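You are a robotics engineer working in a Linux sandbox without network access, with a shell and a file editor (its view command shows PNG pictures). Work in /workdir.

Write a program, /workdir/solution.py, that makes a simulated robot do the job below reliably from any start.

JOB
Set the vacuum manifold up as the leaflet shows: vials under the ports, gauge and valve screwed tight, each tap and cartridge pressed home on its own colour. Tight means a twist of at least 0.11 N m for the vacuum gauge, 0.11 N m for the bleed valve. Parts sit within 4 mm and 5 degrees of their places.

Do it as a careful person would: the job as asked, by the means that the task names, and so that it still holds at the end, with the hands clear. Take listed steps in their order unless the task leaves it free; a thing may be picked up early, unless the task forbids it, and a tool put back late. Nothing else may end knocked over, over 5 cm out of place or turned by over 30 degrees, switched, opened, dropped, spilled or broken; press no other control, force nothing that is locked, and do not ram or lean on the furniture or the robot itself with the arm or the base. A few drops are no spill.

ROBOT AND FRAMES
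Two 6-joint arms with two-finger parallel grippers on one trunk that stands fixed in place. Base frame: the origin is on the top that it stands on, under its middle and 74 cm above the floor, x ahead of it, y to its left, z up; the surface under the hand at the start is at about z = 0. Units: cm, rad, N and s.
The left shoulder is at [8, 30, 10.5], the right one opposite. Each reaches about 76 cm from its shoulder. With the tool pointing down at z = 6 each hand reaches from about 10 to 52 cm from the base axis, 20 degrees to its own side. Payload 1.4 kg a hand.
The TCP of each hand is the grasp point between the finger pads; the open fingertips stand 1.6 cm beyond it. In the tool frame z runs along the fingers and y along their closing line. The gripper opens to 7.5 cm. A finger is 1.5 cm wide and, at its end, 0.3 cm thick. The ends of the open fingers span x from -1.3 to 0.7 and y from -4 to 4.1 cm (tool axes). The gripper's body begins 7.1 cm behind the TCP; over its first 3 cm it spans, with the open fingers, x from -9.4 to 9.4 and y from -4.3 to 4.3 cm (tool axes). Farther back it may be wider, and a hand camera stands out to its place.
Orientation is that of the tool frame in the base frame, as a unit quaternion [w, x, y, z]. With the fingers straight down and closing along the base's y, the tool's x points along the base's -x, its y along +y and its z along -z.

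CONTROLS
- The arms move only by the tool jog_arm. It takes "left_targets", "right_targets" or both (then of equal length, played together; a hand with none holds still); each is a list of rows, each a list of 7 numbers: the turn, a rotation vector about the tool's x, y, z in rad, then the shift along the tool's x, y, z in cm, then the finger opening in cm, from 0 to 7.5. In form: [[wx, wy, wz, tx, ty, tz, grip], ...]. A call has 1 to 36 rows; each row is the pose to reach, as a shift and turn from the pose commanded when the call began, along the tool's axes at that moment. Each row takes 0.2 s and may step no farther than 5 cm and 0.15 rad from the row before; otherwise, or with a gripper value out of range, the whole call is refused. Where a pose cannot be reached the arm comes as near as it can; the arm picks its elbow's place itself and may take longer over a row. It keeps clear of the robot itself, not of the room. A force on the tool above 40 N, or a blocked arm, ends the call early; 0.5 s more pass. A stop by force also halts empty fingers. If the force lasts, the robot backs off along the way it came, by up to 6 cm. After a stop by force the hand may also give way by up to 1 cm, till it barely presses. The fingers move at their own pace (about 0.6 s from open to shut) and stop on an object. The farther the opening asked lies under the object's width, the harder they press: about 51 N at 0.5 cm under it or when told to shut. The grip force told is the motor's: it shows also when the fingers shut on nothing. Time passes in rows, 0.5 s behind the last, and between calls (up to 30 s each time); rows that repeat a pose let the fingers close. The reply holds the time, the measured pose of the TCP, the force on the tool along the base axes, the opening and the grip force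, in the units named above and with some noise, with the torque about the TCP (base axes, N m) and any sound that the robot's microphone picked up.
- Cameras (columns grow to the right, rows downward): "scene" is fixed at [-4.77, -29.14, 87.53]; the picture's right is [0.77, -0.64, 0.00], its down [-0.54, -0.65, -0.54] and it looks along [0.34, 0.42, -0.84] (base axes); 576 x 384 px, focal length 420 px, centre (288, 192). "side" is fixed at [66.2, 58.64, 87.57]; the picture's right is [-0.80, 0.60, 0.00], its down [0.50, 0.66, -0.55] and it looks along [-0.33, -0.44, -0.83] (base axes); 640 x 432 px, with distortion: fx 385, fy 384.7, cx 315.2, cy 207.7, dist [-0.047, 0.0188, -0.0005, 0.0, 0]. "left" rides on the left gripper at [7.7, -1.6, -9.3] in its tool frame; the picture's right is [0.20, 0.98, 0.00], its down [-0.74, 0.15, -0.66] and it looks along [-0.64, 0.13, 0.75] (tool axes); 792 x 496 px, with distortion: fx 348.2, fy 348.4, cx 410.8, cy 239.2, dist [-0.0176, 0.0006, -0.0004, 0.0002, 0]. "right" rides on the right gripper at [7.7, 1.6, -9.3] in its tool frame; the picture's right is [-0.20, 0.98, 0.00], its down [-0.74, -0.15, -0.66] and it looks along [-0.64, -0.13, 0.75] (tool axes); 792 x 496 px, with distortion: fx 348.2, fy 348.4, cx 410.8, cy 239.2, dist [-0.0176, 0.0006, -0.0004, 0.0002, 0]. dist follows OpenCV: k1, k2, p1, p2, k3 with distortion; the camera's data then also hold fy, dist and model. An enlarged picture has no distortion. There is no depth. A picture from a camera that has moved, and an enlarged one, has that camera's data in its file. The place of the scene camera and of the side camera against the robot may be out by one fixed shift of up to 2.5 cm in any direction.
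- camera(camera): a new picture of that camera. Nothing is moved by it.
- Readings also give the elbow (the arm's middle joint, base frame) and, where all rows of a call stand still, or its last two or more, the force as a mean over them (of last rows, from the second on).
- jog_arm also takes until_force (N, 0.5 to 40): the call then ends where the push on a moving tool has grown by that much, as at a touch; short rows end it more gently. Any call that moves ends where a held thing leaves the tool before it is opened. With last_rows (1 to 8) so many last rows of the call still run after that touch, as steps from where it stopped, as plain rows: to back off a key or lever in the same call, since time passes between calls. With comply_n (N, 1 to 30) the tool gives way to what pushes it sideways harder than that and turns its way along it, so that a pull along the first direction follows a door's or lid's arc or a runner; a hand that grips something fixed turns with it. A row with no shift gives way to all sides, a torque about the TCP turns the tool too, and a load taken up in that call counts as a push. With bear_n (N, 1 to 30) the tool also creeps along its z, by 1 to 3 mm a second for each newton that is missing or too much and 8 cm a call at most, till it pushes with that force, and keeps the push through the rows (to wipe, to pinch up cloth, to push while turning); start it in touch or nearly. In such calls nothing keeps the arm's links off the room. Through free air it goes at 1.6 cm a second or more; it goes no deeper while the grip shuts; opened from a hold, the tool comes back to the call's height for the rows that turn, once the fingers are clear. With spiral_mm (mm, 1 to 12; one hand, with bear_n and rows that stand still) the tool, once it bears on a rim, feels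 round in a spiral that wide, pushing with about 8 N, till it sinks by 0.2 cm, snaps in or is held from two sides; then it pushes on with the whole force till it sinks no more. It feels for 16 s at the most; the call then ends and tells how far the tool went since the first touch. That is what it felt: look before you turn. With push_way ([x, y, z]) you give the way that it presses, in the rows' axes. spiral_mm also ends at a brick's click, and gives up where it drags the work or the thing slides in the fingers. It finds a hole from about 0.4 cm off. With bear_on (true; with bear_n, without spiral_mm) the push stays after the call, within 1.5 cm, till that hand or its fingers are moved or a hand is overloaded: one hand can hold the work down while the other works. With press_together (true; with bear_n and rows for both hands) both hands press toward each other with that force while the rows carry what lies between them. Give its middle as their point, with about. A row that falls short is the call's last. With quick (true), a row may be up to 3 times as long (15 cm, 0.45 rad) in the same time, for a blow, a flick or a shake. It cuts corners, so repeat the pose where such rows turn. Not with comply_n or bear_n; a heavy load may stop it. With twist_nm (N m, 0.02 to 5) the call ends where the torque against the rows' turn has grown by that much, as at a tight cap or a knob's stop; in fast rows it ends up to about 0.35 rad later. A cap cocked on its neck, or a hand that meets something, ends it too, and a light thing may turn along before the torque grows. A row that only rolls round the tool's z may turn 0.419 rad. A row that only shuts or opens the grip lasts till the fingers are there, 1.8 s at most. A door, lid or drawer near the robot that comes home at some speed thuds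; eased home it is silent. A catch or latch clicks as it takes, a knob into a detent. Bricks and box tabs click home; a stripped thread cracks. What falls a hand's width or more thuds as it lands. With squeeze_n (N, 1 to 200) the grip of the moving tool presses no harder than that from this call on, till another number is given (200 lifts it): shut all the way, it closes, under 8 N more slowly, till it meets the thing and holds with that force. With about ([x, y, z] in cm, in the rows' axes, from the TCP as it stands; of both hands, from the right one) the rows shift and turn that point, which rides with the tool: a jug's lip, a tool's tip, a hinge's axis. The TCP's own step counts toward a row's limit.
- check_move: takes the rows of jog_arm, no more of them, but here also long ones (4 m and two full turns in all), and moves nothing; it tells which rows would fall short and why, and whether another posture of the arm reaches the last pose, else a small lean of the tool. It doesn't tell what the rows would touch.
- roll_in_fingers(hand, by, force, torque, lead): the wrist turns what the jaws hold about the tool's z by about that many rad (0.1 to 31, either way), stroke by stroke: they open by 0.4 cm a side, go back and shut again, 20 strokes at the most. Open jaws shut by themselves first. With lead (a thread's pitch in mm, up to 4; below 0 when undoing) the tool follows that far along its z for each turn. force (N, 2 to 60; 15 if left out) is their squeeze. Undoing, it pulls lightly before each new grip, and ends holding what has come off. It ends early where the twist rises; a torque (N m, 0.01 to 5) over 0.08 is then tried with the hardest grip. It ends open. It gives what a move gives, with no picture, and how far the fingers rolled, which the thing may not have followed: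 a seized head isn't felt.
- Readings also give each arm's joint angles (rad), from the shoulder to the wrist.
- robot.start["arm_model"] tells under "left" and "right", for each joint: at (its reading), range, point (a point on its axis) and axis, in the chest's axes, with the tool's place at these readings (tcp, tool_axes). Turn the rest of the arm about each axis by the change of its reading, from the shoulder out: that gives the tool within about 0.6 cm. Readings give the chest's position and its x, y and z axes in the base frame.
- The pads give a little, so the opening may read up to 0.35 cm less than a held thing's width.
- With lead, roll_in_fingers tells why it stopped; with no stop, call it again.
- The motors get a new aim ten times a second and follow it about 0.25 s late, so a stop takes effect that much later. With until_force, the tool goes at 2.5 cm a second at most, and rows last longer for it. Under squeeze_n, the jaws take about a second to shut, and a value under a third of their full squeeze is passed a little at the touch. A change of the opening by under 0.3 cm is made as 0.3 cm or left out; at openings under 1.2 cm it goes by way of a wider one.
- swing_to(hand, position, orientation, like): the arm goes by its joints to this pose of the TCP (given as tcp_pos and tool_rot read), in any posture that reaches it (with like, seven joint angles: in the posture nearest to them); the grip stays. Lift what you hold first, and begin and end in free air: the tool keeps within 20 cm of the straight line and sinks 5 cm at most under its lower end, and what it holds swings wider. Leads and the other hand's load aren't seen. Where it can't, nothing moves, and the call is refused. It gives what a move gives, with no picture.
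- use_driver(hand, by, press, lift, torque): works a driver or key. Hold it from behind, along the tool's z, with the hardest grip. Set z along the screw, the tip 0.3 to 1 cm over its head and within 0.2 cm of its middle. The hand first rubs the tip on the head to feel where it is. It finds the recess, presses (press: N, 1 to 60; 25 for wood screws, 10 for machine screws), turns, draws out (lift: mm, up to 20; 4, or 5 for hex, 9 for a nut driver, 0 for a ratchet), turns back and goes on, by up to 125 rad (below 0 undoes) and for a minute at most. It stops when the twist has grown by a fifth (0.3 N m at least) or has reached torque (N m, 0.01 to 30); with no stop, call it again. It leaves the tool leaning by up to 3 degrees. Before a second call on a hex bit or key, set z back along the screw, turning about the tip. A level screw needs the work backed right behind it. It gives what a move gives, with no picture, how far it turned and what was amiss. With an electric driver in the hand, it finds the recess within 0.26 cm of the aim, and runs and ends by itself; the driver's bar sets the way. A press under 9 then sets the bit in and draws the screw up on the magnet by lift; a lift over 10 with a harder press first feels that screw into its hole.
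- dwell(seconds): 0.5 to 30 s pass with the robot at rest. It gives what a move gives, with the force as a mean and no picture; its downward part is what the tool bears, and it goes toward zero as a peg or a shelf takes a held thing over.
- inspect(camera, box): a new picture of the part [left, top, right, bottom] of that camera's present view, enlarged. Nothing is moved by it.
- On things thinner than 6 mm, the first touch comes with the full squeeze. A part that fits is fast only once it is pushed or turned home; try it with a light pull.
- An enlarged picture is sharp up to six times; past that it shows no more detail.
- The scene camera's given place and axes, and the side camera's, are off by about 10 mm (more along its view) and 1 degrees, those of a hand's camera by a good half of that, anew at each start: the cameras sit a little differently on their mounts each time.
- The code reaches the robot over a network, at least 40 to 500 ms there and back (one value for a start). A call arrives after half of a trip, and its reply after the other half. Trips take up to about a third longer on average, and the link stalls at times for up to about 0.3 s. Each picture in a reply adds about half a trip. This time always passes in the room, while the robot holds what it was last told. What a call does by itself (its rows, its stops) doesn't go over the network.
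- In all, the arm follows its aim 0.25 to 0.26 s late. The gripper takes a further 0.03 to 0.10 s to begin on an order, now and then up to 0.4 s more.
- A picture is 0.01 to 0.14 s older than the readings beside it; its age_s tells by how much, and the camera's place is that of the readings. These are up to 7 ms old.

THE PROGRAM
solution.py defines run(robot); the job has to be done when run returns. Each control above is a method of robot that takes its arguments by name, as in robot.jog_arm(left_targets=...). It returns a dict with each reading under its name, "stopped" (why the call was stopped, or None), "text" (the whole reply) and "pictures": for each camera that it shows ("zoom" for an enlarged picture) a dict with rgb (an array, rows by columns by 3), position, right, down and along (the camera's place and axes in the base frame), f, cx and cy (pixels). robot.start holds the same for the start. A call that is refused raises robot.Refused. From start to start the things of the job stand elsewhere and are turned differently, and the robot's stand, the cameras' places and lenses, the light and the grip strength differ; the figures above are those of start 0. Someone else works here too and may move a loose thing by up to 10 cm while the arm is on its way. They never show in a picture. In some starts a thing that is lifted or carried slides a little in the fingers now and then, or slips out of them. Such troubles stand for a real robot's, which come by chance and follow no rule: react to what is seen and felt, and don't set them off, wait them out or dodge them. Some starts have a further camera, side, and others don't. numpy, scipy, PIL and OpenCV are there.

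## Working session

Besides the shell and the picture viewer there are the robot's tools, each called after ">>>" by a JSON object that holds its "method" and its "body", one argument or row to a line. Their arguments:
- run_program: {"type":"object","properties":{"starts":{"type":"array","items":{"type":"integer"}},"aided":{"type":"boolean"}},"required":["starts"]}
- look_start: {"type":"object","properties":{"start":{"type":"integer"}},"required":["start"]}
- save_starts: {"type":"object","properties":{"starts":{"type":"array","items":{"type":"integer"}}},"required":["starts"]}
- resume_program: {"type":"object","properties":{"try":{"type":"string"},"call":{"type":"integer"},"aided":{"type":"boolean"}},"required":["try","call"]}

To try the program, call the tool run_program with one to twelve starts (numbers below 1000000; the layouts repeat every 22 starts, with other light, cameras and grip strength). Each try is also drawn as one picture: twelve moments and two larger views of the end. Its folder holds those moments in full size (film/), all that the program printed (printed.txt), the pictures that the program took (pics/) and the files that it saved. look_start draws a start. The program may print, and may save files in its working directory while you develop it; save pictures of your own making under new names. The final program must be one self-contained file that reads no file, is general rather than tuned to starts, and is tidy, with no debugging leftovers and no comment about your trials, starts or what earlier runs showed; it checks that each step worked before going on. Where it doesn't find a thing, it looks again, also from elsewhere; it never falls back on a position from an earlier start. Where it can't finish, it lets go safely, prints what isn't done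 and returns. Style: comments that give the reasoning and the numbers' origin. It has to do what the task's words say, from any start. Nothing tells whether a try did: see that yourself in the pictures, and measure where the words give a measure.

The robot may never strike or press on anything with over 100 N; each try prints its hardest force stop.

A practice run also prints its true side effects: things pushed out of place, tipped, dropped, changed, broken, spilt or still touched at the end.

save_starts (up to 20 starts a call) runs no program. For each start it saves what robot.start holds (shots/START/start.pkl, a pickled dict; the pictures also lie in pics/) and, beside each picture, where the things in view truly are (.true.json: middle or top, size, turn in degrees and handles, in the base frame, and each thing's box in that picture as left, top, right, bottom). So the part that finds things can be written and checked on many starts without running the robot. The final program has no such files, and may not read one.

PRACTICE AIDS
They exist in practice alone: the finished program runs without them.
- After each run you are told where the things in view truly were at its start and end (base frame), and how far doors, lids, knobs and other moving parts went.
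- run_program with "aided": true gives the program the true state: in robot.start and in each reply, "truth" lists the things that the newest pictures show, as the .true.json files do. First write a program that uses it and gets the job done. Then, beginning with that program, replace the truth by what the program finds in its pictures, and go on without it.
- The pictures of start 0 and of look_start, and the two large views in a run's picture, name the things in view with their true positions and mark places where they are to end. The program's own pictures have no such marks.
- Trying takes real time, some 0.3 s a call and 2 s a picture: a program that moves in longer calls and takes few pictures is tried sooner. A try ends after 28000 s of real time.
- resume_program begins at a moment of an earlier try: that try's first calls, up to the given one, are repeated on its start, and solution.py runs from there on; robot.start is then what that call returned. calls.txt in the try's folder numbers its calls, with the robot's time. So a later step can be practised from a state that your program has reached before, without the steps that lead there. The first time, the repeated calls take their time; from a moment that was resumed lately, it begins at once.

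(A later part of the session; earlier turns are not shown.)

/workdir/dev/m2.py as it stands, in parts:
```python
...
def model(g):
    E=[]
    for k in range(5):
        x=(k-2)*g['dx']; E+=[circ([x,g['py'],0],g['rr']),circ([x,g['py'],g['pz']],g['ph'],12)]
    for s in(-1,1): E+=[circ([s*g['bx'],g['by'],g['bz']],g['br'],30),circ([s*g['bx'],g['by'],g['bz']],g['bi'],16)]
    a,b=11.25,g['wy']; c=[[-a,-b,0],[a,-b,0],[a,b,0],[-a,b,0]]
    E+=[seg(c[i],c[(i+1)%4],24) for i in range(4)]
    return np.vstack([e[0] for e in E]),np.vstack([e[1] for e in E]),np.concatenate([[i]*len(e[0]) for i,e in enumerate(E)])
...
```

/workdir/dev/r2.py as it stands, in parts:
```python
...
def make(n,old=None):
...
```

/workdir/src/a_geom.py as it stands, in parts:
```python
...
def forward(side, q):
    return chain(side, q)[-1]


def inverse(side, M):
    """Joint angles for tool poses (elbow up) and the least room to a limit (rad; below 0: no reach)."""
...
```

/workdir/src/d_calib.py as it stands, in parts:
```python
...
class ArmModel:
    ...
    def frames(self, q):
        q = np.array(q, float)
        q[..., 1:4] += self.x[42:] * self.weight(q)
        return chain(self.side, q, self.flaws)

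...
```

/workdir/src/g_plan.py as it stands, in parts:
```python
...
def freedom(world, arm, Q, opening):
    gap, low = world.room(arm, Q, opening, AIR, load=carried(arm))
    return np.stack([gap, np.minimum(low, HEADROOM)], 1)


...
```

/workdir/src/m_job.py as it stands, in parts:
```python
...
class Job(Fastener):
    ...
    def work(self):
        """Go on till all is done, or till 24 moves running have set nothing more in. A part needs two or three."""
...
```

```bash
cd /workdir; cat src/e_world.py; sed -n 1,130p src/j_survey.py
```

```text
from d_calib import *  #dev


# ======================================================================================
# The things on the bench, the hand as a cloud of balls, and the room between them
# ======================================================================================

class Thing:
    """Something on the bench. pose is None while it is not known where it is."""

    def __init__(self, name, shape, kind=None, colour=None):
        self.name, self.shape, self.kind, self.colour = name, shape, kind or name, colour
        self.holder = self.grip = None      # the arm that has it, and the tool's pose in the thing's frame
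        self.width = 0.0                    # between the jaws that hold it
        self.misses = 0                     # tries to set it in, since it was taken up
        self.presses = self.snaps = 0       # tries to push it home, and the snaps that were heard in them
        self.cleared = 0                    # so many pops had been heard when it was last pushed with full force
        self.regrips = 0                    # times that it was put down on the way
        self.pose = self.mark = self.last_pose = None
        self.failed = []                    # hands and tool poses with which a try went wrong
        self.score = 0.0                    # the share of its edges that showed when it was found

    @property
    def pose(self):
        return self._pose

    @pose.setter
    def pose(self, M):
        self._pose, self.solids = None, []
        if M is not None:
            self._pose = self.last_pose = trued(M)
            self.solids = self.shape.placed(self._pose)

    def balls(self):
        """Balls (x, y, z, radius) that fill its solids, or for a plate line its rim."""
        out = []
        for s in self.shape.solids:
            a, b, h = s.half
            if not s.is_round:
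                r = min(h, 0.5)
                P = rectangle(span(max(a - r, 0)), span(max(b - r, 0)), r - h, int(a * 2) + 1, int(b * 2) + 1, corner=-0.2)
            elif h < 0.6 * a:
                r = max(h, 0.2)
                P = circle(0, 0, 0, max(a - r, 0), 10)
            else:
                r, P = a, line([0, 0, min(a / 2 - h, -0.01)], [0, 0, max(h - a / 2, 0.01)], int(2 * h / a))
            out.append(np.c_[apply(s.M, P[:, :3]), np.full(len(P), r)])
        return np.vstack(out)


# A finger's outline, measured in the hand's own pictures: z, its edge toward -x, and its thickness there.
# The other edge is straight, at x = 0.74, and the pad is flat.
FINGER = np.array([[-6.7, -9.4, 2.4], [-5.5, -9.4, 2.4], [-3.7, -5.0, 1.6], [-1.5, -2.8, 0.7], [0.1, -1.35, 0.42],
                   [1.07, -0.54, 0.27], [TIP, -0.3, 0.25]])
FINGER_BACK = 0.74


def finger_balls():
    """One finger, with its pad in the plane y = 0."""
    out, z = [], TIP - 0.125
    while z > -6:
        edge, thick = (np.interp(z, FINGER[:, 0], FINGER[:, k]) for k in (1, 2))
        r = thick / 2
        count = 2 + int((FINGER_BACK - edge - thick) / max(thick, 0.4))
        out += [(x, r, z, r) for x in np.linspace(edge + r, FINGER_BACK - r, count)]
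        if r > 0.25:        # the balls round the edges off: put the edges back
            out += [(edge + 0.1, 0.1, z, 0.1), (FINGER_BACK - 0.1, thick - 0.1, z, 0.1), (FINGER_BACK - 0.1, 0.1, z, 0.1)]
        z -= 0.3 + 0.3 * thick
    return np.array(out)


FINGER_BALLS = finger_balls()


@functools.lru_cache(maxsize=64)
def hand_balls(side, opening):
    """Fingers, rail, motor and camera. What is far from the fingertips is made fatter, as it errs more."""
    y = -2.0 * SIDES[side]
    rail = [(x, v, -7.9, 1.5) for x in np.linspace(-8.5, -0.3, 6) for v in np.linspace(-3.2, 3.2, 5)]
    motor = [(-4.4, 0, z, 3.6) for z in (-11.5, -14, -16.6)] + [(-8.3, v, -10, 1.8) for v in (-1.5, 1.5)]
    camera = [(x, y + v, z, 1.6) for x, z in ((8.6, -10.5), (9.7, -11.5), (8.6, -12.2)) for v in (-1.1, 1.1)]
    stalk = [(x, y * x / 9, -12, 2.0) for x in (0.5, 3, 5.5)]
    fingers = [(FINGER_BALLS + [0, opening / 2, 0, 0]) * [1, s, 1, 1] for s in (-1, 1)]
    balls = np.vstack([*fingers, rail, motor, camera, stalk])
    balls[:, 3] += 0.03 * np.maximum(-1.5 - balls[:, 2], 0)
    return balls


@functools.lru_cache(maxsize=64)
def hand_solids(opening):
    """What of the hand hides things from a camera."""
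    out = [box((-9.6, 0.8), span(4), (-9, -6.7)), cone(-20, -9, 3.2, x=-4.4)]
    for z0, z1 in ((0.5, TIP), (-0.3, 0.5), (-1.5, -0.3), (-2.6, -1.5), (-3.8, -2.6), (-6.7, -3.8)):
        edge, thick = (np.interp(z0, FINGER[:, 0], FINGER[:, k]) for k in (1, 2))
        out += [box((edge, FINGER_BACK), span(thick / 2, s * (opening + thick) / 2), (z0, z1)) for s in (-1, 1)]
    return out


def room_between(solids, P, radii, cap):
    """The least gap, up to cap, between the solids and each set of balls (P: sets x balls x 3)."""
    least = np.full(P.shape[:2], float(cap)).ravel()
    points, reach = P.reshape(-1, 3), np.tile(radii, len(P))
    low, high = (points - reach[:, None] - cap).T.copy(), (points + reach[:, None] + cap).T.copy()
    first, last = low.min(1, initial=np.inf), high.max(1, initial=-np.inf)
    for s in solids:
        a, b = s.centre - s.extent, s.centre + s.extent
        if (a < last).all() and (b > first).all():
            near = np.flatnonzero((low[2] < b[2]) & (low[1] < b[1]) & (high[1] > a[1]))
            near = near[(low[0, near] < b[0]) & (high[0, near] > a[0]) & (high[2, near] > a[2])]
            if len(near):
                least[near] = np.minimum(least[near], s.gap(points[near]) - reach[near])
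    return least.reshape(P.shape[:2]).min(1)


LINK_RADIUS = 4.6
# Round the upper arm, the forearm and the wrist. The forearm is felt to lean on things that are 7 cm from its axis.
LINK_BALLS = np.r_[np.full(4, 5.5), np.full(6, 7.2), 5.4]


def furniture():
    """The arms' feet and plates, and the scene camera's stand, as the side camera shows them."""
    out = [cone(0, 7, 6.5), cone(7, 90, 5.5), rod(np.array([0, 0, 5.0]), np.array([-6, -6, 60]), 5)]
    for s in SIDES.values():
        out += [box((1, 10.8), span(10.5, 30 * s), (0, 1)), cone(0, 14, 5.2, x=6, y=30 * s)]
    return out


class World:
    def __init__(self):
        self.things, self.arms, self.fixed = {}, {}, furniture()

    def add(self, thing):
        self.things[thing.name] = thing
        return thing

    def solids(self, but=()):
        return [s for t in self.things.values() if t not in but and t.holder is None for s in t.solids]

    def opaque(self, but=()):
        return [s for t in self.things.values() if t not in but and t.holder is None
                and t.kind not in ("tank", "vial", "unseen") for s in t.solids]

    def screens(self, picture, but=()):
        """All that can hide a thing in this picture."""
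        return picture.robot + self.opaque(but)

    def room(self, arm, Q, opening, cap=1.0, but=(), load=None):
        """The least gap round the arm in each of the postures Q, and the height of the hand's lowest point.
        but: things that do not count; an arm among them counts as parked. load: balls that it carries (tool frame)."""
        F = arm.model.frames(Q)
        balls = hand_balls(arm.side, round(float(opening), 1))
        balls = balls if load is None else np.vstack([balls, load])
        P = apply(F[-1], balls[:, :3])
        shoulder, elbow, wrist, hand = (F[k][:, None, :3, 3] for k in (1, 2, 3, 4))
        t = np.linspace(0, 1, 7)[:, None]
        links = np.concatenate([shoulder + t[3:] * (elbow - shoulder), elbow + t[1:] * (wrist - elbow), hand], 1)
        others = [s for other in self.arms.values() if other is not arm
                  for q in ([other.parked] if other in but else [other.q, *other.planned]) for s in other.berth(q)]
        solids = self.fixed + others + self.solids(but)
        gap = room_between(solids, np.concatenate([P, links], 1), np.r_[balls[:, 3], LINK_BALLS], cap)
        # The hand, and above all its camera, can also meet its own arm.
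        big = (balls[:, 3] > 1) & (balls[:, 3] < 3)
        for a, b, size in ((shoulder, elbow, LINK_RADIUS), (elbow, wrist, LINK_RADIUS - 1)):
            along = np.clip(((P[:, big] - a) * (b - a)).sum(2) / ((b - a) ** 2).sum(2), 0, 1)
            own = norm(P[:, big] - a - along[..., None] * (b - a), axis=2) - balls[big, 3] - size
            gap = np.minimum(gap, np.where(own.min(1) < 0, own.min(1), cap))
        return gap, (P[..., 2] - balls[:, 3] - 0.2 * (balls[:, 3] > 1)).min(1)
from i_find import *  #dev
from harness import log  #dev


# ======================================================================================
# The first look round: calibrate both arms and picture the whole bench
# ======================================================================================

def point_doubt(points, covariance):
    """The largest standard deviation (cm) of points of a thing whose pose has this covariance."""
    J = np.concatenate([-skew(points), np.broadcast_to(np.eye(3), (len(points), 3, 3))], 2)
    return np.sqrt(np.einsum("nij,jk,nik->n", J, covariance, J).max() / 3)


class Scout:
    def __init__(self, robot):
        self.world, self.survey, self.sounds = World(), Survey(), Sounds()
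        self.world.arms = self.arms = {side: Arm(robot, model, self.sounds) for side, model in self.survey.arms.items()}
        self.arms["left"].mate, self.arms["right"].mate = self.arms["right"], self.arms["left"]
        self.eyes = Eyes(robot, self.world, self.survey)
        self.pictures, self.sighted, self.calibrating = [], set(), True
        add = self.world.add
        self.holders, self.leaflet = add(Thing("holders", holders_shape())), add(Thing("leaflet", leaflet_shape()))
        self.rack, self.cover = add(Thing("rack", rack_shape())), add(Thing("cover", cover_shape()))
        self.walls, self.unseen = add(Thing("walls", walls_shape())), add(Thing("unseen", unseen_shape()))
        self.unseen.pose, self.tank = np.eye(4), add(Thing("tank", tank_shape()))
        self.vials = [add(Thing(f"vial {k + 1}", vial_shape(), "vial")) for k in range(5)]
        self.fittings = [add(Thing("gauge", gauge_shape())), add(Thing("valve", valve_shape()))]
        self.taps, self.cartridges = ([add(Thing(f"{name} {kind}", shape(colour), kind, name)) for name, colour in COLOURS.items()]
                                      for kind, shape in (("tap", tap_shape), ("cartridge", cartridge_shape)))
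        self.parts = self.vials + self.fittings + self.taps + self.cartridges

    def nearest(self, point):
        return self.arms["left" if point[1] > 0 else "right"]

    def park(self, arm):
        if np.abs(arm.q - arm.parked).max() > 0.1:
            self.go(arm, arm.parked, None)

    def reach(self, arm, M, opening=None):
        """Travel to a tool pose. The other arm makes way if it has to."""
        def gap():
            return self.world.room(arm, arm.model.solve(M)[0][None], arm.grip, 2, self.world.things.values())[0]

        if arm.mate.load is None and gap() < 2:
            self.park(arm.mate)
        for last in (False, True):
            try:
                if gap() < -0.5:
                    raise NoWay(f"the {arm.mate.side} arm is in the way")
                return travel(self.world, arm, M, opening)
            except NoWay:
                if last or arm.mate.load is not None:
                    raise
                self.park(arm.mate)

    def go(self, arm, q, opening=7.5):
        """Take an arm to a posture, and tell whether it has got there."""
        try:
            travel(self.world, arm, arm.model.tool(q), opening)
        except Trouble:
            return False
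        return True

    def snap(self, arm):
        picture = self.eyes.take(arm)
        self.pictures.append(picture)
        if self.calibrating:
            if len(self.survey.finger_sightings[arm.side]) < 5:
                self.sight_fingers(picture)
            for thing in (self.holders, self.cover, self.rack):
                self.sight(thing, picture)
            self.solve()
        return picture

    def sight_fingers(self, picture):
        """The fingers in a picture tie the camera to the place where things are gripped."""
        shape, tool = fingers_shape(picture.opening), self.survey.arms[picture.side].tool(picture.q)
        first = not self.survey.finger_sightings[picture.side]
        guesses = slide(shape, tool, picture, 1.5, keep=3) if first else [tool]
        result = max((fit(shape, M, [picture], spread(1, 0.7), narrowing(0.6 if first else 0.2, 0.06))
                      for M in guesses), key=lambda r: r.score)
        if result.score > 0.5:
            self.survey.add_fingers(picture, result)

    def sight(self, thing, picture):
        if (thing, picture) in self.sighted:
            return
        screens, result = self.world.screens(picture, [thing]), None
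        if thing.mark is not None:
            outline = Outline(picture, thing.shape, thing.pose, screens)
            if len(outline.points) < 0.3 * outline.all or norm(thing.pose[:3, 3] - picture.pose[:3, 3]) > 55:
                return
            doubt = self.survey.doubt(picture.side, picture.q, thing.pose, thing.mark)
            reach = 0.25 + 2.5 * point_doubt(outline.points, doubt)
            if reach < 1.3:
                result = fit(thing.shape, thing.pose, [picture], 4 * doubt + spread(0.3, 0.1),
                             narrowing(reach, 0.12), lambda p: screens)
                # Once it lies on the right edges, the picture alone is to speak.
                result = fit(thing.shape, result.pose, [picture], spread(3, 1), (0.15, 0.1), lambda p: screens)
        if result is None or result.score < 0.5:
            result = find_pattern(thing, picture, screens) if thing.kind in PATTERNS else None
        if result is None or (thing.mark is not None and norm(result.pose[:3, 3] - thing.pose[:3, 3]) > 9):
            return
        if thing.mark is None:
            if result.score < 0.6 or result.seen < 150:
                return
            thing.mark = Mark(result.pose)
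        self.sighted.add((thing, picture))
        self.survey.add(picture, thing.mark, result)

    def solve(self):
        self.survey.solve(3)
        for thing in self.world.things.values():
            if thing.mark is not None:
                thing.pose = thing.mark.pose
        for picture in self.pictures:
            before = picture.pose
            self.survey.update(picture)
            picture.robot = [s.moved(picture.pose @ inv(before)) for s in picture.robot]
        if self.holders.pose is not None:
            self.walls.pose = self.holders.pose
            # An arm is parked folded and turned outward, the right one only as far as the wall lets it.
            self.arms["right"].parked[0] = np.interp(self.walls.pose[1, 3], [-35, -27, -10], [-1, -0.6, 0])

    def find_holders(self):
        """The right hand starts beside them. Till they are found, it keeps to the room that it started in."""
        arm = self.arms["right"]
        beside = arm.tool[1, 3]
        self.walls.pose = flat(40, beside + 27)
```

```bash
cd /workdir; cat dev/all2.sh; cat dev/r2.py; grep -n "TROUBLE\|SET\|stage\|END" /tmp/r2_11.txt | head -50
```

```text
#!/bin/bash
L="${@:-$(seq 0 21)}"
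echo $L | tr ' ' '\n' | xargs -P2 -I{} sh -c 'python r2.py {} > /tmp/r2_{}.txt 2>&1'
for n in $L; do echo "== $n: $(grep -c '\] stage' /tmp/r2_$n.txt) stages; $(tail -1 /tmp/r2_$n.txt | cut -c1-150)"; grep "TROUBLE" /tmp/r2_$n.txt | cut -d']' -f2 | sort | uniq -c | sort -rn | head -4 | cut -c1-120; done
# offline smoke test of the job: stored survey + a fake robot; pictures tell nothing
from fake import *
from sv import *
from m_job import *
import m_job,k_hands; k_hands.paint_on=lambda *a:1
m_job.save=lambda *a:0; STATE.update(until=1e9,short=False)
class F2(Fake):
    def inspect(s,camera,box):
        r=s.camera(camera); return dict(pictures=dict(zoom=r['pictures'][camera]))
    def jog_arm(s,**k):
        r=Fake.jog_arm(s,**k); side='left' if 'left_targets' in k else 'right'
        if r[side+'_opening']==0: r[side+'_opening']=s.now[side+'_opening']=s.job.now.width
        return r
    def put(s,side,M):
        r=Fake.put(s,side,M)
        if hasattr(s,'job') and s.job.arms[side].load is not None:
            q=inverse(side,M)[0]; q=q-s.job.arms[side].bearing(q); old=s.last.get(side,q); q=np.clip(np.clip(old,q-LAG[:,0],q+LAG[:,0]),Q_LOW,Q_HIGH); s.now[side+'_joint angles']=reading_of(side,q)
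        s.last[side]=joints_of(side,s.now[side+'_joint angles']); return dict(s.now)
    last={}
    def roll_in_fingers(s,**k): return dict(s.now)
def make(n,old=None):
    old=old or restore(f'/workdir/dev/sv/{n}.pkl'); F=F2(n); S=Job(Tap(F)); F.job=S; S.survey=S.eyes.survey=old.survey; S.calibrating=False
    for s,a in S.arms.items(): a.model=old.survey.arms[s]; a.anchor(old.arms[s].q)
    for k,t in old.world.things.items(): S.world.things[k].pose=t.pose
    for t in S.parts:
        if t.pose is not None: t.pose=shift(0,0,max(KINDS[t.kind].rests[:,1].min()-.08-middle_of(t)[2],0))@t.pose
    S.unseen.pose=None; S.walls.pose=S.holders.pose
    S.sought=lambda thing,M,*a:Fit(M,np.eye(6)*1e4,100,.9)
    S.arms["right"].parked[0] = np.interp(S.walls.pose[1, 3], [-35, -27, -10], [-1, -0.6, 0])
    grasp=S.grasp
    def t2(arm,thing,*c): S.now=thing; return grasp(arm,thing,*c)
    S.grasp=t2; S.now=S.tank
    def s2(p):
        angle,arm,grip=S.best_stroke(p); log('   strokes',arm.side,round(angle,2),np.degrees(angle_between(grip[:3,2],-EZ)).round())
        tools=shift(p.pose[:3,3])@turn(EZ,[0,-angle/2,-angle])@grip; S.reach(arm,shift(0,0,2.5)@tools[0],6); S.watch(arm,p,tools); p.pose=S.places[p].pose; S.done(p)
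    S.screw=s2
    for a in S.arms.values():
        def push(f,*x,a=a):
            if f[0]>2: a.move(shift(0,0,-S.from_seat(a)[2])@a.tool); S.sounds.snaps+=f[0]>20
        a.push=push
    S.seek_manifold=lambda:0
    def seek(p): raise Trouble('not found')
    S.seek=seek
    return S
if __name__=='__main__':
    for n in map(int,sys.argv[1:]): S=make(n); S.work(); S.withdraw(); log('END',[p.name for x in S.steps() for p in x if p not in S.built])
24:[36 t57 c2 p8] SET rack
40:[57 t95 c3 p15] SET vial 1
58:[82 t129 c4 p24] SET vial 2
74:[102 t158 c4 p31] SET vial 3
90:[124 t197 c5 p38] SET vial 4
106:[146 t230 c6 p45] SET vial 5
122:[169 t268 c6 p53] SET cover
138:[189 t313 c7 p59] SET gauge
145:[197 t328 c8 p61] stage valve 47 cost 6.8 [11.5  -7.91  1.33] slope 0.51
146:[198 t333 c12 p61] TROUBLE no free way for the right arm
147:[198 t333 c12 p61] stage valve 48 cost 6.9 [  9.   -12.91   1.33] slope 0.51
148:[198 t333 c17 p61] TROUBLE no free way for the right arm
149:[198 t333 c17 p61] stage valve 48 cost 6.9 [ 11.5  -10.41   1.33] slope 0.51
152:[204 t350 c22 p62] TROUBLE the right arm is in the way
154:[204 t350 c27 p62] TROUBLE the right arm is in the way
156:[204 t350 c32 p62] TROUBLE the right arm is in the way
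158:[204 t350 c37 p62] TROUBLE the right arm is in the way
160:[204 t350 c42 p62] TROUBLE the right arm is in the way
162:[204 t350 c47 p62] TROUBLE the right arm is in the way
164:[204 t350 c51 p62] TROUBLE the right arm is in the way
166:[204 t350 c56 p62] TROUBLE the right arm is in the way
168:[204 t350 c61 p62] TROUBLE the right arm is in the way
170:[204 t350 c66 p62] TROUBLE the right arm is in the way
172:[204 t350 c71 p62] TROUBLE the right arm is in the way
174:[204 t350 c76 p62] TROUBLE the right arm is in the way
176:[204 t350 c81 p62] TROUBLE the right arm is in the way
178:[204 t350 c86 p62] TROUBLE the right arm is in the way
180:[204 t350 c91 p62] TROUBLE the right arm is in the way
182:[204 t350 c96 p62] TROUBLE the right arm is in the way
184:[204 t350 c101 p62] TROUBLE the right arm is in the way
186:[204 t350 c106 p62] TROUBLE the right arm is in the way
188:[204 t350 c112 p62] TROUBLE the right arm is in the way
190:[204 t350 c117 p62] TROUBLE the right arm is in the way
191:[204 t350 c120 p62] END ['valve', 'red tap', 'yellow tap', 'green tap', 'blue tap', 'purple tap', 'red cartridge', 'yellow cartridge', 'green cartridge', 'blue cartridge', 'purple cartridge']
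```

```bash
cd /workdir; cat src/k_hands.py; cat src/f_arm.py
```

```text
from j_survey import *  #dev
from harness import trace, tw, said, truth  #dev


# ======================================================================================
# Taking things up and putting them down
# ======================================================================================

def covariance_in(M, about, covariance):
    """A covariance of twists in the frame about, as one of twists in the frame M."""
    A = adjoint(inv(M) @ about)
    return A @ covariance @ A.T


def outer_points(thing, M):
    return apply(M, thing.balls[::len(thing.balls) // 30 + 1, :3])


def is_between_jaws(arm, thing):
    """The pads give by up to 0.35 cm."""
    return max(thing.width - 0.5, 0.1) < arm.opening < thing.width + 0.3


PAD = np.array([0, 0, 0.7])         # the middle of what the pads grip with
# How far a thing may sit in the jaws from where it was meant to (tool axes): the pads hold it best across.
IN_JAWS = spread([1.5, 4, 1.5], [0.2, 0.06, 0.2])
Grasp = collections.namedtuple("Grasp", "cost tool opening grip width")


class Hands(Scout):
    def close_up(self, arm, P, margin):
        middle = (P.min(0) + P.max(0)) / 2
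        radius = norm(P - middle, axis=1).max() + margin
        return self.eyes.take(arm, middle, radius) if radius < 9 else self.eyes.take(arm)

    def sought(self, thing, M, picture, prior, far=0.0, enough=0.5, in_front=()):
        """Fit a thing to one picture. If it does not score enough where it is expected, try up to far cm round there."""
        screens = [*self.world.screens(picture, [thing]), *in_front]
        reach = min(0.1 + 2.5 * point_doubt(thing.balls[:, :3], prior), 1)
        best = fit(thing.shape, M, [picture], prior, narrowing(reach, 0.1), lambda p: screens)
        if best.score < enough and far:
            for guess in slide(thing.shape, M, picture, far, screens, 2):
                # The slide is across the picture; the prior tells how much of it is depth.
                ray = apply(inv(M), middle_of(thing, guess)) - apply(inv(M), picture.pose[:3, 3])
                move, stiff = (inv(M) @ guess)[:3, 3], np.linalg.inv(covariance_in(shift(middle_of(thing, M)) @ pose(M[:3, :3]), M, prior)[3:, 3:])
                guess = M @ shift(move - ray * (ray @ stiff @ move) / (ray @ stiff @ ray))
                result = fit(thing.shape, guess, [picture], prior, narrowing(reach, 0.1), lambda p: screens)
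                best = result if result.score > best.score + 0.1 else best
        trace(f"{thing.name} {best.score:.2f} {best.seen}", picture, (thing, best.pose))  #dev
        return best

    def post(self, arm, P, solids, merit):
        """Bring a hand to where its camera shows the points P past the solids. merit(sides): what a side is worth."""
        middle = P.mean(0)
        Q, cameras = (np.concatenate([[now], new]) for now, new in zip((arm.q, arm.model.camera(arm.q)), self.eyes.lookouts(arm, middle)))
        rays = cameras[:, :3, 3] - middle
        worth = merit(unit(rays)) * np.minimum(28 / norm(rays, axis=1), 1) ** 0.7 - 0.05 * np.abs(Q - arm.q).max(1)
        worth[0] *= 1.4         # staying saves a move
        k = np.flatnonzero(worth > 0)
        gap, low = self.world.room(arm, Q[k], arm.grip, 2, load=carried(arm))
        k = k[(gap >= np.where(k, 2, 1)) & (low > HEADROOM)]
        k = k[np.argsort(-worth[k] * RANDOM.uniform(0.5, 1, len(k)) * (1 + (k == 0)))[:120]]
        worth = worth[k] * self.eyes.shown(arm.side, cameras[k], P, arm.grip, [s for s in solids if s.gap(middle) < 45]).mean(1)
        for n in np.argsort(-worth)[:5]:
            if k[n] == 0 or self.go(arm, Q[k[n]], None):
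                log("   post", arm.side, "stays" * int(k[n] == 0), len(Q), len(k), "worth", round(worth[n], 2), "far", round(norm(rays[k[n]])), "up", round(unit(rays[k[n]])[2], 2))  #dev
                return

    def hover(self, arm, thing, tool, opening):
        """Go to where the hand's camera shows a thing: just short of the grip, as the arm errs alike there."""
        backs = np.array([d * unit(EZ - share * tool[:3, 2]) for d in (9, 6.5, 4, 2.8) for share in (0, 0.6, 2, 20)])
        Q, reach = arm.model.solve(shift(backs) @ tool)
        gap, low = self.world.room(arm, Q, opening, 1, self.world.arms.values())
        P, screens = outer_points(thing, thing.pose), self.world.opaque([thing])
        shown = self.eyes.shown(arm.side, arm.model.camera(Q), P, opening, screens).mean(1)
        shown *= (reach > 0.03) & (gap > 0.05)
        k = ((shown + 0.04 * backs[:, 2] + 0.5 * gap) * (shown > 0.45)).argmax()
        if shown[k] > 0.45:
            return self.reach(arm, shift(backs[k]) @ tool, opening)
        self.park(arm.mate)
        self.post(arm, P, screens, lambda sides: sides[:, 2])

    def best_grip(self, arm, thing, costs, lift=4, extra=None):
        """The cheapest grip on a thing where it is. costs: what each of its grips will cost later on."""
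        found = []
        for askew in (False, True):
            options = Options(self.world, arm, thing, thing.pose, True, lift, np.isfinite(costs), extra, askew)
            k = (options.cost + costs).argmin()
            found.append(Grasp(options.cost[k] + costs[k], options.tool[k], options.opening[k], options.grip[k],
                               GRIPS[thing.kind].widths[k]))
            stands = thing.kind not in KINDS or thing.pose[2, 2] > 0.8
            if options.cost[k] < 4.5 or stands:
                break
        return min(found, key=lambda grasp: grasp.cost)

    def grasp(self, arm, thing, costs, lift):
        """Look at a thing closely and shut the jaws on it."""
        def chosen(extra=None):
            grasp = self.best_grip(arm, thing, costs, lift, extra)
            if np.isinf(grasp.cost):
                raise NoWay(f"no grip on the {thing.name}")
            thing.failed.append((arm.side, grasp.tool))
            return grasp

        grasp = chosen()
        self.hover(arm, thing, grasp.tool, grasp.opening)
        picture = self.close_up(arm, outer_points(thing, thing.pose), 2)
        prior = spread([3, 3, 8], [0.25, 0.25, 0.08]) if thing.kind in KINDS else spread([0.6, 0.6, 2], [0.3, 0.3, 0.08])
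        result = self.sought(thing, thing.pose, picture, covariance_in(thing.pose, shift(middle_of(thing)), prior), 2)
        log("take", thing.name, arm.side, "slant", round(np.degrees(angle_between(grasp.grip[:3, 2], -EZ))), "width", grasp.width, "open", round(grasp.opening, 1), "askew", round(np.degrees(norm(to_twist(inv(thing.pose @ grasp.grip) @ grasp.tool)[:3]))), "score", round(result.score, 2), result.seen, "moved", middle_of(thing, result.pose) - middle_of(thing), "at", middle_of(thing))  #dev
        wrong = thing.colour and paint_on(thing, result.pose, [View(picture, picture.robot)]) < 0.08
        log("   paint", thing.colour and round(paint_on(thing, result.pose, [View(picture, picture.robot)]), 2))  #dev
        # A plate that was moved by one pitch of its holes still fits by half: that calls for a second look, once.
        least = 0.38 if thing.kind in KINDS or len(thing.failed) > 1 else 0.62
        if result.score < least or result.seen < 15 or wrong:
            thing.pose = None
            raise Trouble(f"the {thing.name} is not where it was seen")
        thing.failed.pop()
        thing.pose = result.pose
        grasp = chosen(lambda tools, Q: 1.2 * np.abs(Q - arm.q).max(1))
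        thing.width, arm.grip = grasp.width, grasp.opening
        self.close_on(arm, thing, grasp.tool, HOLDS[thing.kind][3])
        thing.holder, thing.grip, thing.misses, arm.load = arm, grasp.grip, 0, thing
        return grasp.tool

    def take(self, arm, thing, costs):
        arm.move(shift(0, 0, 3.5) @ self.grasp(arm, thing, costs, 4), 0.7, False)
        meant, thing.snaps = thing.grip, 0
        seen = self.look_at_load(arm)
        thing.failed.pop()
        if thing.kind not in KINDS and (not seen or norm((thing.grip - meant)[:3, 3]) > 0.9):
            self.put_back(arm)
            raise Trouble(f"the {thing.name} has slid in the jaws")

    def close_on(self, arm, thing, tool, squeeze):
        """Lower the open jaws round a thing, to this tool pose, and shut them."""
        top = max(s.centre[2] + s.extent[2] for s in thing.solids) - tool[2, 3] + TIP + 0.5
        above, spare = shift(0, 0, np.clip(top, 1.5, 4)) @ tool, (arm.grip - thing.width) / 2
        for _ in range(3):
            glide(self.world, arm, above)
            arm.settle(above, PAD, min(0.4 * spare, 0.2), 4)
            arm.move(shift(0, 0, -0.05) @ tool, 0.45, False)
            first = miss = arm.miss(tool, PAD)
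            if miss[2] < 0.5:       # else a finger has landed on something
                miss = arm.settle(tool, PAD, 0.15, 3, 1.3, False)
            log("   close on", first, miss, "spare", round(spare, 2))  #dev
            if miss[2] < 0.2 and norm(miss) < 0.4:
                break
        else:
            arm.move(above, free=False)
            thing.pose = thing.pose if thing.kind in KINDS else None
            raise Trouble(f"the jaws do not get round the {thing.name}")
        arm.set_grip(0, squeeze)
        log("   opening", arm.opening, "want", thing.width)  #dev
        if not is_between_jaws(arm, thing):
            arm.set_grip(thing.width + 2 * spare)
            arm.move(above, free=False)
            thing.pose = thing.pose if thing.kind in KINDS else None
            raise Trouble(f"the jaws have not shut on the {thing.name} as they should")

    def check_load(self, arm):
        if not is_between_jaws(arm, arm.load):
            raise Trouble(f"the {arm.load.name} is not in the jaws as it should be")

    def look_at_load(self, arm):
        """See how the thing sits in the jaws, and tell whether it was seen. If it has slid, then downward."""
        thing = arm.load
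        self.check_load(arm)
        picture = self.close_up(arm, outer_points(thing, arm.tool @ inv(thing.grip)), 1.5)
        tool, best = arm.model.tool(picture.q), Fit(None, None, 0, -1)
        for slid in (0, 0.8, 1.6, 2.4, 3.2)[:3 if thing.kind in KINDS else 5]:
            if best.score < 0.6:
                result = self.sought(thing, shift(0, 0, -slid) @ tool @ inv(thing.grip), picture,
                                     covariance_in(np.eye(4), thing.grip, IN_JAWS), 1.5 * (slid == 0))
                best = result if result.score > best.score + 0.08 else best
        log("   in hand", round(best.score, 2), best.seen, tw(to_twist(inv(tool) @ best.pose @ thing.grip)), "opening", arm.opening)  #dev
        seen = best.score > (0.35 if thing.kind in KINDS else 0.45)
        if seen:
            thing.grip = inv(best.pose) @ tool
        return seen

    def let_go(self, arm, M=None, spare=0.45):
        """Open the jaws and draw them up off the thing, which stays at M."""
        thing = arm.load
        thing.pose = arm.tool @ inv(thing.grip) if M is None else M
        arm.set_grip(thing.width + 2 * spare)
        thing.holder = arm.load = None
        self.draw_off(arm, thing)

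    def draw_off(self, arm, thing):
        top = max(s.centre[2] + s.extent[2] for s in thing.solids) - arm.tool[2, 3] + TIP + 0.6
        # Straight up may be out of reach or blocked: then back along the fingers.
        best = []
        for share in (0, 0.7, 20):
            Q, reach = arm.model.solve(shift(np.outer(np.linspace(0.4, np.clip(top, 2, 5), 8), unit(EZ - share * arm.tool[:3, 2]))) @ arm.tool)
            gap = self.world.room(arm, Q, arm.grip, 0.5)[0]
            Q = Q[:np.argmax(np.r_[(reach < 0.01) | (gap < min(gap[0], 0.2) - 0.15), True])]
            best = Q if len(Q) > len(best) else best
        if len(best):
            arm.follow(best, False)

    def put_down(self, arm, tool, M):
        """Lay or stand the load on the bench, at M."""
        thing = arm.load
        thing.failed.append((arm.side, tool))
        self.reach(arm, shift(0, 0, 2.5) @ tool)
        self.look_at_load(arm)
        # What has slid in the jaws is to touch the bench all the same, unless the hand would do so first.
        low = self.world.room(arm, arm.model.solve(tool)[0][None], arm.opening)[1][0]
        arm.move(shift(0, 0, -min(foot_height(thing, tool @ inv(thing.grip)) + 0.1, low)) @ tool, 0.35, False)
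        self.check_load(arm)
        self.let_go(arm, M)
        thing.failed.pop()

    def put_back(self, arm):
        """Leave the load just as it was found."""
        thing = arm.load
        tool = thing.pose @ thing.grip
        if norm((arm.tool - tool)[:2, 3]) > 2:
            self.reach(arm, shift(0, 0, 2.5) @ tool)
        arm.move(shift(0, 0, -0.1) @ tool, 0.35, False)
        self.let_go(arm, thing.pose)
from e_world import *  #dev


# ======================================================================================
# Moving a soft arm with friction to a fraction of a millimetre
# ======================================================================================

# Measured on the arms, joint by joint.
STIFFNESS = np.array([80, 80, 80, 10, 10, 10.0])                        # N m for each rad that a joint lags
PLAY = np.array([0.0039, 0.001, 0.0004, 0.0012, 0.0015, 0.0021])        # rad by which a link trails its motor
# A motor trails its aim (rad) by its friction, by an offset, and by a sag that grows with the lever of the weight.
LAG = np.array([[0.0063, 0, 0], [0.0106, -0.006, 0.017], [0.0135, -0.005, 0.005], [0.013, -0.001, -0.002],
                [0.015, 0, 0], [0.014, 0, 0]])
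FLEX = 0.085            # under a load, a link gives way against its motor by this share of the motor's lag
MOST_WIND = np.array([0.2, 0.2, 0.2, 0.5, 0.5, 0.5])                    # rad of lag, beyond which the arm counts as blocked
WEIGHTS = {"cover": 3.4, "rack": 1.5, "gauge": 0.8, "valve": 0.8}       # N, by the sag that they cause
SCATTER = 0.0035        # rad. Joints stick and slip, so any move ends about this far off, and no smaller one can be made.


class Trouble(Exception):
    """A step did not go as planned. The job looks again and tries anew."""


class NoWay(Trouble):
    """A move that cannot be made. Nothing has moved."""


class Stopped(Trouble):
    """The robot has ended a move early."""


class Sounds:
    """How often a push fit was heard to take, and where the moving hand was each time that one came out."""

    def __init__(self):
        self.snaps, self.pops = 0, []


class Arm:
    """q: the joints' angles less their play. aim: the joints of the pose that was last commanded."""

    def __init__(self, robot, model, sounds):
        self.robot, self.model, self.side, self.sounds = robot, model, model.side, sounds
        self.lag, self.lag_doubt = LAG.copy(), np.tile(np.diag([0.002, 0.006, 0.009]) ** 2, (6, 1, 1))
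        self.way = np.zeros(6)
        self.q = self.read = self.aim = joints_of(self.side, robot.start[self.side + "_joint angles"])
        self.grip, self.adrift, self.load = 7.5, True, None
        self.mate = None                    # the other arm
        self.planned = []                   # postures that the other arm is to keep clear of
        self.parked = np.array([1.25 * (self.side == "left"), -0.45, 1.4, 1.2, 0, 0])
        self.take(robot.start)

    def take(self, reply):
        read = joints_of(self.side, reply[self.side + "_joint angles"])
        pull, friction, moved = self.aim - self.sag(read) - read, self.lag[:, 0], read - self.read
        self.way = np.where((np.abs(pull) > 0.6 * friction) & (np.abs(moved) > 2 * PLAY), np.sign(pull),
                            np.clip(self.way + moved / PLAY, -1, 1))
        strain = pull - np.clip(pull, -friction, friction) + self.bearing(read)
        self.read, self.q = read, read - PLAY * self.way - FLEX * strain
        self.opening = reply[self.side + "_opening"]
        self.force, self.torque = (np.array(reply[self.side + name]) for name in ("_wrist_force", "_torque"))

    def note(self, reply):
        """Take in the reply to a move. A stop sets the commanded pose of both arms to the measured one."""
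        for arm in (self, self.mate):
            if reply["stopped"]:
                arm.aim, arm.adrift = joints_of(arm.side, reply[arm.side + "_joint angles"]), True
            arm.take(reply)
        heard = str(reply.get("heard"))
        self.sounds.snaps += heard.count("snap")
        self.sounds.pops += [self.tool[:3, 3]] * heard.count("pop")

    @property
    def tool(self):
        return self.model.tool(self.q)

    def lag_terms(self, q, way):
        return np.c_[way, np.ones(6), np.r_[0, self.model.weight(q), 0, 0]]

    def wind(self, q, point):
        """By how much each joint has to be wound up for each newton that a point on the tool presses down with."""
        return -jacobian(self.side, q, point)[..., 5, :] / 100 / STIFFNESS

    def strength(self, q, point):
        """How hard that point can press (N)."""
        wind = self.wind(q, point)
        room = np.minimum(np.where(wind > 0, Q_HIGH - q, q - Q_LOW) - 0.02, MOST_WIND)
        return (np.maximum(room, 0.02) / (np.abs(wind) + 1e-6)).min(-1)

    def is_cramped(self, Q):
        """Whether the robot would refuse these postures, as the hand's camera or motor comes near the arm's foot."""
        camera, motor = np.moveaxis(apply(forward(self.side, Q), [[9, -2 * SIDES[self.side], -11], [-4.4, 0, -10]]), -2, 0)
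        foot = cone(0, 12, 1e-3, x=6, y=30 * SIDES[self.side])
        return (foot.gap(camera) < 9) | (foot.gap(motor) < 13.6)

    def bearing(self, q):
        """The wind that bears the load's weight."""
        weight = 0 if self.load is None else WEIGHTS.get(self.load.kind, 0)
        return -weight * self.wind(q, apply(inv(self.load.grip), 2.4 * EZ)) if weight else np.zeros(6)

    def sag(self, q):
        return (self.lag * self.lag_terms(q, np.zeros(6))).sum(1) + self.bearing(q)

    def links(self, F, margins):
        out = []
        for k, radius in zip((1, 2, 3), LINK_RADIUS + np.array(margins)):
            out += [rod(F[k][:3, 3], F[k + 1][:3, 3], radius), cone(-radius, radius, radius).moved(F[k + 1])]
        return out

    def solids(self, q=None):
        """What of the arm hides things from a camera."""
        F = self.model.frames(self.q if q is None else q)
        hand = hand_solids(round(self.opening, 1)) + [box((0, 10.6), span(3.6), (-13, -9.7))]
        return self.links(F, [0, 0, 0]) + [s.moved(F[-1]) for s in hand]

    def berth(self, q):
        """What the other arm keeps out of. The robot itself refuses to bring a wrist within 5 cm of an upper arm."""
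        F = self.model.frames(q)
        load = [] if self.load is None else self.load.shape.placed(F[-1] @ inv(self.load.grip))
        hand = box((-11.5, 13), span(8), (-17, TIP + 2)).moved(F[-1])
        return self.links(F, [4, 3, 2.5]) + [cone(-10, 8, 9).moved(F[0]), hand] + load

    def anchor(self, q=None):
        """Rows count from the commanded pose, which is not told after a stop. A swing sets it anew."""
        q = np.clip(self.read + self.sag(self.read) if q is None else q, Q_LOW + 0.004, Q_HIGH - 0.004)
        M, self.aim, self.adrift = forward(self.side, q), q, False
        try:
            self.note(self.robot.swing_to(hand=self.side, position=M[:3, 3].tolist(), like=reading_of(self.side, q),
                                          orientation=np.roll(Rotation.from_matrix(M[:3, :3]).as_quat(), 1).tolist()))
        except self.robot.Refused:      # the stop has left the command at about the measured pose
            self.aim = self.read

    def jog(self, rows, aim, **options):
        """Send rows that end at the joint angles aim. Where they are cut short, the commanded pose is not known."""
        rows = np.c_[rows, np.full(len(rows), self.grip)].tolist()
        try:
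            reply, self.aim = self.robot.jog_arm(**{self.side + "_targets": rows}, **options), aim
        except self.robot.Refused as refusal:
            raise NoWay(f"the robot refused: {refusal}")
        self.note(reply)
        short = re.search(r"short by ([\d.]+) cm and ([\d.]+) rad", reply["text"])
        self.adrift |= bool(short)
        if reply["stopped"] or short and (float(short[1]) > 0.3 or float(short[2]) > 0.04):
            self.aim = self.read
            raise Stopped(f"the {self.side} arm stopped: {reply['stopped'] or short[0]}")

    def send(self, aims, **options):
        """Command these joint angles, one row each, with more rows between them where a step is too long."""
        aims = np.vstack([self.aim, np.clip(aims, Q_LOW + 0.004, Q_HIGH - 0.004)])
        while True:
            poses = forward(self.side, aims)
            steps = to_twist(inv(poses[:-1]) @ poses[1:])
            long = np.flatnonzero((norm(steps[:, :3], axis=1) > 0.135) | (norm(steps[:, 3:], axis=1) > 4.8))
            if not len(long):
                break
            aims = np.insert(aims, long + 1, (aims[long] + aims[long + 1]) / 2, 0)
        at = 0
        while at < len(aims) - 1:
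            rows = to_twist(inv(poses[at]) @ poses[at:at + 37])
            fits = norm(np.diff(rows[:, :3], axis=0), axis=1) < 0.149      # far round, rotation vectors part faster
            rows = rows[1:1 + (len(fits) if fits.all() else fits.argmin())]
            at += len(rows)
            self.jog(rows, aims[at], **options)

    def follow(self, Q, free=True, **options):
        """Lead the joints through the angles Q, each by as much as it trails. free: nothing will be touched."""
        if self.adrift:
            self.anchor()
        lead = self.lag[:, 0] + PLAY
        start = last = self.q
        way, aims = np.clip((self.aim - self.sag(start) - start) / lead, -1, 1), []
        for q in Q:
            way, last = np.clip(way + 2 * (q - last) / SCATTER, -1, 1), q
            aims.append(q + self.sag(q) + FLEX * self.bearing(q) + lead * way)
        self.send(aims, **options)
        if free and not self.adrift:        # a Kalman filter for each joint learns its lag from where it has come to rest
            travelled = np.abs(np.array(Q) - start).max(0)
            self.lag_doubt[:, 1, 1] += (0.002 + 0.01 * min(travelled.max(), 0.4)) ** 2
            lags = self.aim - self.read - self.bearing(self.read)
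            for j, terms in enumerate(self.lag_terms(self.read, way)):
                # A lag that is far off the usual one means that the arm has touched something after all.
                if abs(way[j]) == 1 and travelled[j] > SCATTER and abs(lags[j] - LAG[j] @ terms) < 0.035:
                    shared = self.lag_doubt[j] @ terms
                    gain = shared / (terms @ shared + SCATTER ** 2)
                    self.lag[j] += gain * (lags[j] - self.lag[j] @ terms)
                    self.lag_doubt[j] -= np.outer(gain, shared)

    def line(self, M, step=0.5):
        """Joint angles along the straight line from the tool's pose to M."""
        move = to_twist(inv(self.tool) @ M)
        count = int(max(norm(move[3:]) / step, norm(move[:3]) / (0.08 * step))) + 1
        Q, room = self.model.solve(self.tool @ from_twist(np.outer(np.arange(1, count + 1) / count, move)))
        if room[-1] < -0.03:
            raise NoWay(f"the {self.side} arm cannot reach there")
        return np.clip(Q, Q_LOW, Q_HIGH)

    def move(self, M, step=0.5, free=True):
        self.follow(self.line(M, step), free)

    def miss(self, M, point):
        """How far a point on the tool is from where it would be at the tool pose M."""
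        return apply(self.tool, point) - apply(M, point)

    def settle(self, M, point, within, tries, height=0.3, free=True):
        """Bring a point on the tool to where it is at the tool pose M. height: how much that counts against sideways.
        Each joint that moves brings its scatter in, so only those are moved that do more good than that."""
        weights = np.array([4, 4, 4, 1, 1, height])
        for _ in range(tries):
            error = np.r_[to_twist(M @ inv(self.tool))[:3], -self.miss(M, point)] * weights
            if norm(error) < within:
                break
            J, steps = jacobian(self.side, self.q, point) * weights[:, None], []
            for used in np.array(list(itertools.product((0, 1), repeat=6)))[1:]:
                step = np.linalg.solve((J * used).T @ (J * used) + np.eye(6), (J * used).T @ error)
                steps.append((norm(error - J @ step) ** 2 + norm(0.7 * SCATTER * J * used) ** 2, step))
            left, step = min(steps, key=lambda s: s[0])
            if left > norm(error) ** 2:
                break
            self.follow([np.clip(self.q + step, Q_LOW, Q_HIGH)] * 2, free)
            self.adrift |= free and norm(self.miss(M, point)) > 0.45      # the command cannot be where it is thought to be
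        return self.miss(M, point)

    def push(self, forces, point, q=None):
        """Press straight down with a point of the tool that is in touch, in the posture q, with one force (N) after
        the other. Each joint is wound up by its own share of the torque, so no part of the push goes sideways."""
        if self.adrift:
            self.anchor()
        q, aims = self.q if q is None else q, [self.aim]
        for force in forces:
            wind = min(force, self.strength(q, point)) * self.wind(q, point)
            aim = q + self.sag(q) + (1 + FLEX) * wind + np.clip(wind / 0.02, -1, 1) * self.lag[:, 0] / 2
            aims += list(np.linspace(aims[-1], aim, 3 + int(np.abs(aim - aims[-1]).max() / 0.06))[1:])
        self.send(aims[1:])

    def set_grip(self, opening, squeeze=None):
        self.grip = float(np.clip(opening, 0, 7.5))
        for _ in range(2):      # a stop halts the fingers too
            if self.adrift:
                self.anchor()
            with contextlib.suppress(Stopped):
                return self.jog(np.zeros((2, 6)), self.aim, **({} if squeeze is None else {"squeeze_n": squeeze}))
```

```bash
cd /workdir/dev; cat > r3.py <<'E'
from r2 import *
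import g_plan, j_survey, sys, io, contextlib
S=make(11)
fails=[]
orig=g_plan.route
def rt(world,arm,start,goal,opening):
    try: return orig(world,arm,start,goal,opening)
    except NoWay:
        if arm.load is None:
            import pickle
            sys.stderr.write(f"{arm.side} start {start.round(2)} goal {goal.round(2)} q {arm.q.round(2)} ends {freedom(world,arm,np.array([start,goal]),opening).round(2)}\n")
            F=arm.model.frames(start); sys.stderr.write(str([f[:3,3].round(1) for f in F])+"\n")
            sys.stderr.write(str(inverse(arm.side,forward(arm.side,start[None])))+"\n")
            for j in range(6):
                o=[]
                for d in (-.3,-.1,-.03,.03,.1,.3):
                    q=start.copy(); q[j]+=d; a,r=inverse(arm.side,forward(arm.side,q[None]))
                    o.append((freedom(world,arm,q[None],opening)[0].round(1).tolist(), int(np.abs(a-q).max()<.01), round(float(r[0]),2)))
                sys.stderr.write(f"{j} {o}\n")
            raise SystemExit
        raise
g_plan.route=rt
with contextlib.redirect_stdout(io.StringIO()): S.work()
E
python r3.py 2>&1 | tail -20; grep -n "def inverse" -A32 ../src/a_geom.py
```

```text
right start [ 2.06 -0.29  2.54  0.96  0.58 -1.35] goal [ 0.   -0.45  1.4   1.2   0.    0.  ] q [ 2.06 -0.27  2.56  0.93  0.58 -1.35] ends [[0.19 4.07]
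 [1.5  9.5 ]]
[array([  5.9, -29.8,  10.2]), array([  5. , -28. ,  10.2]), array([  8.1, -34.4,  35.6]), array([ -2.7, -14.6,  24.4]), array([ -2.2, -15.2,  17. ]), array([ -2.2, -15.3,  16.9]), array([ 10.1, -10.9,   5.7])]
(array([[ 2.06, -0.29,  2.54,  0.96,  0.58, -1.35]]), array([0.49]))
0 [([-0.8, 4.1], 1, 0.49), ([-0.5, 4.1], 1, 0.49), ([-0.1, 4.1], 1, 0.49), ([0.5, 4.1], 1, 0.49), ([1.2, 4.1], 1, 0.43), ([1.5, 4.0], 1, 0.23)]
1 [([-4.0, 7.8], 1, 0.35), ([0.1, 5.3], 1, 0.45), ([0.5, 4.4], 1, 0.48), ([-0.1, 3.6], 1, 0.5), ([-0.7, 2.5], 1, 0.51), ([-2.0, -0.6], 1, 0.51)]
2 [([-3.4, 9.5], 1, 0.53), ([-0.9, 6.1], 1, 0.53), ([-0.2, 4.7], 1, 0.51), ([0.6, 3.4], 1, 0.46), ([0.8, 1.9], 1, 0.39), ([-2.4, -1.6], 1, 0.17)]
3 [([-0.9, 3.8], 1, 0.51), ([0.2, 3.8], 1, 0.51), ([0.2, 4.0], 1, 0.5), ([0.2, 4.1], 1, 0.48), ([0.2, 4.1], 1, 0.45), ([0.2, 4.6], 1, 0.27)]
4 [([0.2, 1.0], 1, 0.49), ([0.2, 3.2], 1, 0.49), ([0.2, 4.0], 1, 0.49), ([0.2, 4.2], 1, 0.49), ([0.2, 4.4], 1, 0.49), ([0.2, 5.4], 1, 0.49)]
5 [([0.2, 3.8], 1, 0.41), ([0.2, 4.0], 1, 0.49), ([0.2, 4.1], 1, 0.49), ([0.2, 4.0], 1, 0.49), ([0.2, 3.9], 1, 0.49), ([0.2, 3.8], 1, 0.49)]
171:def inverse(side, M):
172-    """Joint angles for tool poses (elbow up) and the least room to a limit (rad; below 0: no reach)."""
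173-    R = M[..., :3, :3]
174-    W = M[..., :3, 3] - R @ TCP_OFFSET - LINKS[0] * [1, SIDES[side], 1]
175-    yaw = np.arctan2(W[..., 1], W[..., 0])
176-    c, s = np.cos(yaw), np.sin(yaw)
177-    ahead = c[..., None] * R[..., 0, :] + s[..., None] * R[..., 1, :]      # rows of R in the arm's plane
178-    across = c[..., None] * R[..., 1, :] - s[..., None] * R[..., 0, :]
179-    swing = -np.arcsin(np.clip(across[..., 2], -1, 1))
180-    pitch = (np.arctan2(ahead[..., 2], R[..., 2, 2]) + 1.2) % (2 * PI) - 1.2
181-    roll = np.arctan2(across[..., 0], across[..., 1])
182-    r = np.hypot(W[..., 0], W[..., 1]) - LINKS[1, 0] - WRIST * np.sin(pitch)
183-    h = W[..., 2] - WRIST * np.cos(pitch)
184-    cos = (r * r + h * h - UPPER ** 2 - FORE ** 2) / (2 * UPPER * FORE)
185-    bend = np.arccos(np.clip(cos, -1, 1))
186-    shoulder = np.arctan2(r, h) - np.arctan2(FORE * np.sin(bend), UPPER + FORE * np.cos(bend))
187-    q = np.stack([yaw, shoulder, bend + FORE_BEND, pitch - shoulder - bend - FORE_BEND, swing, roll], -1)
188-    room = np.minimum(q - Q_LOW, Q_HIGH - q).min(-1)
189-    # A nearly straight elbow, or a wrist near the base axis, makes the joints race: count both as limits.
190-    return q, np.minimum.reduce([room, (0.97 - cos) * 2, (np.hypot(W[..., 0], W[..., 1]) - 7) / 20])
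191-
192-
193-def jacobian(side, q, point=(0, 0, 0)):
194-    """Turn (rad) of the tool and shift (cm) of a point on it, along the base axes, for a radian of each joint."""
195-    F = chain(side, q)
196-    axes = np.stack([M[..., :3, axis] for M, axis in zip(F, AXES)], -1)
197-    levers = np.stack([apply(F[-1], point) - M[..., :3, 3] for M in F[:6]], -1)
198-    return np.concatenate([axes, np.cross(axes, levers, axis=-2)], -2)
```

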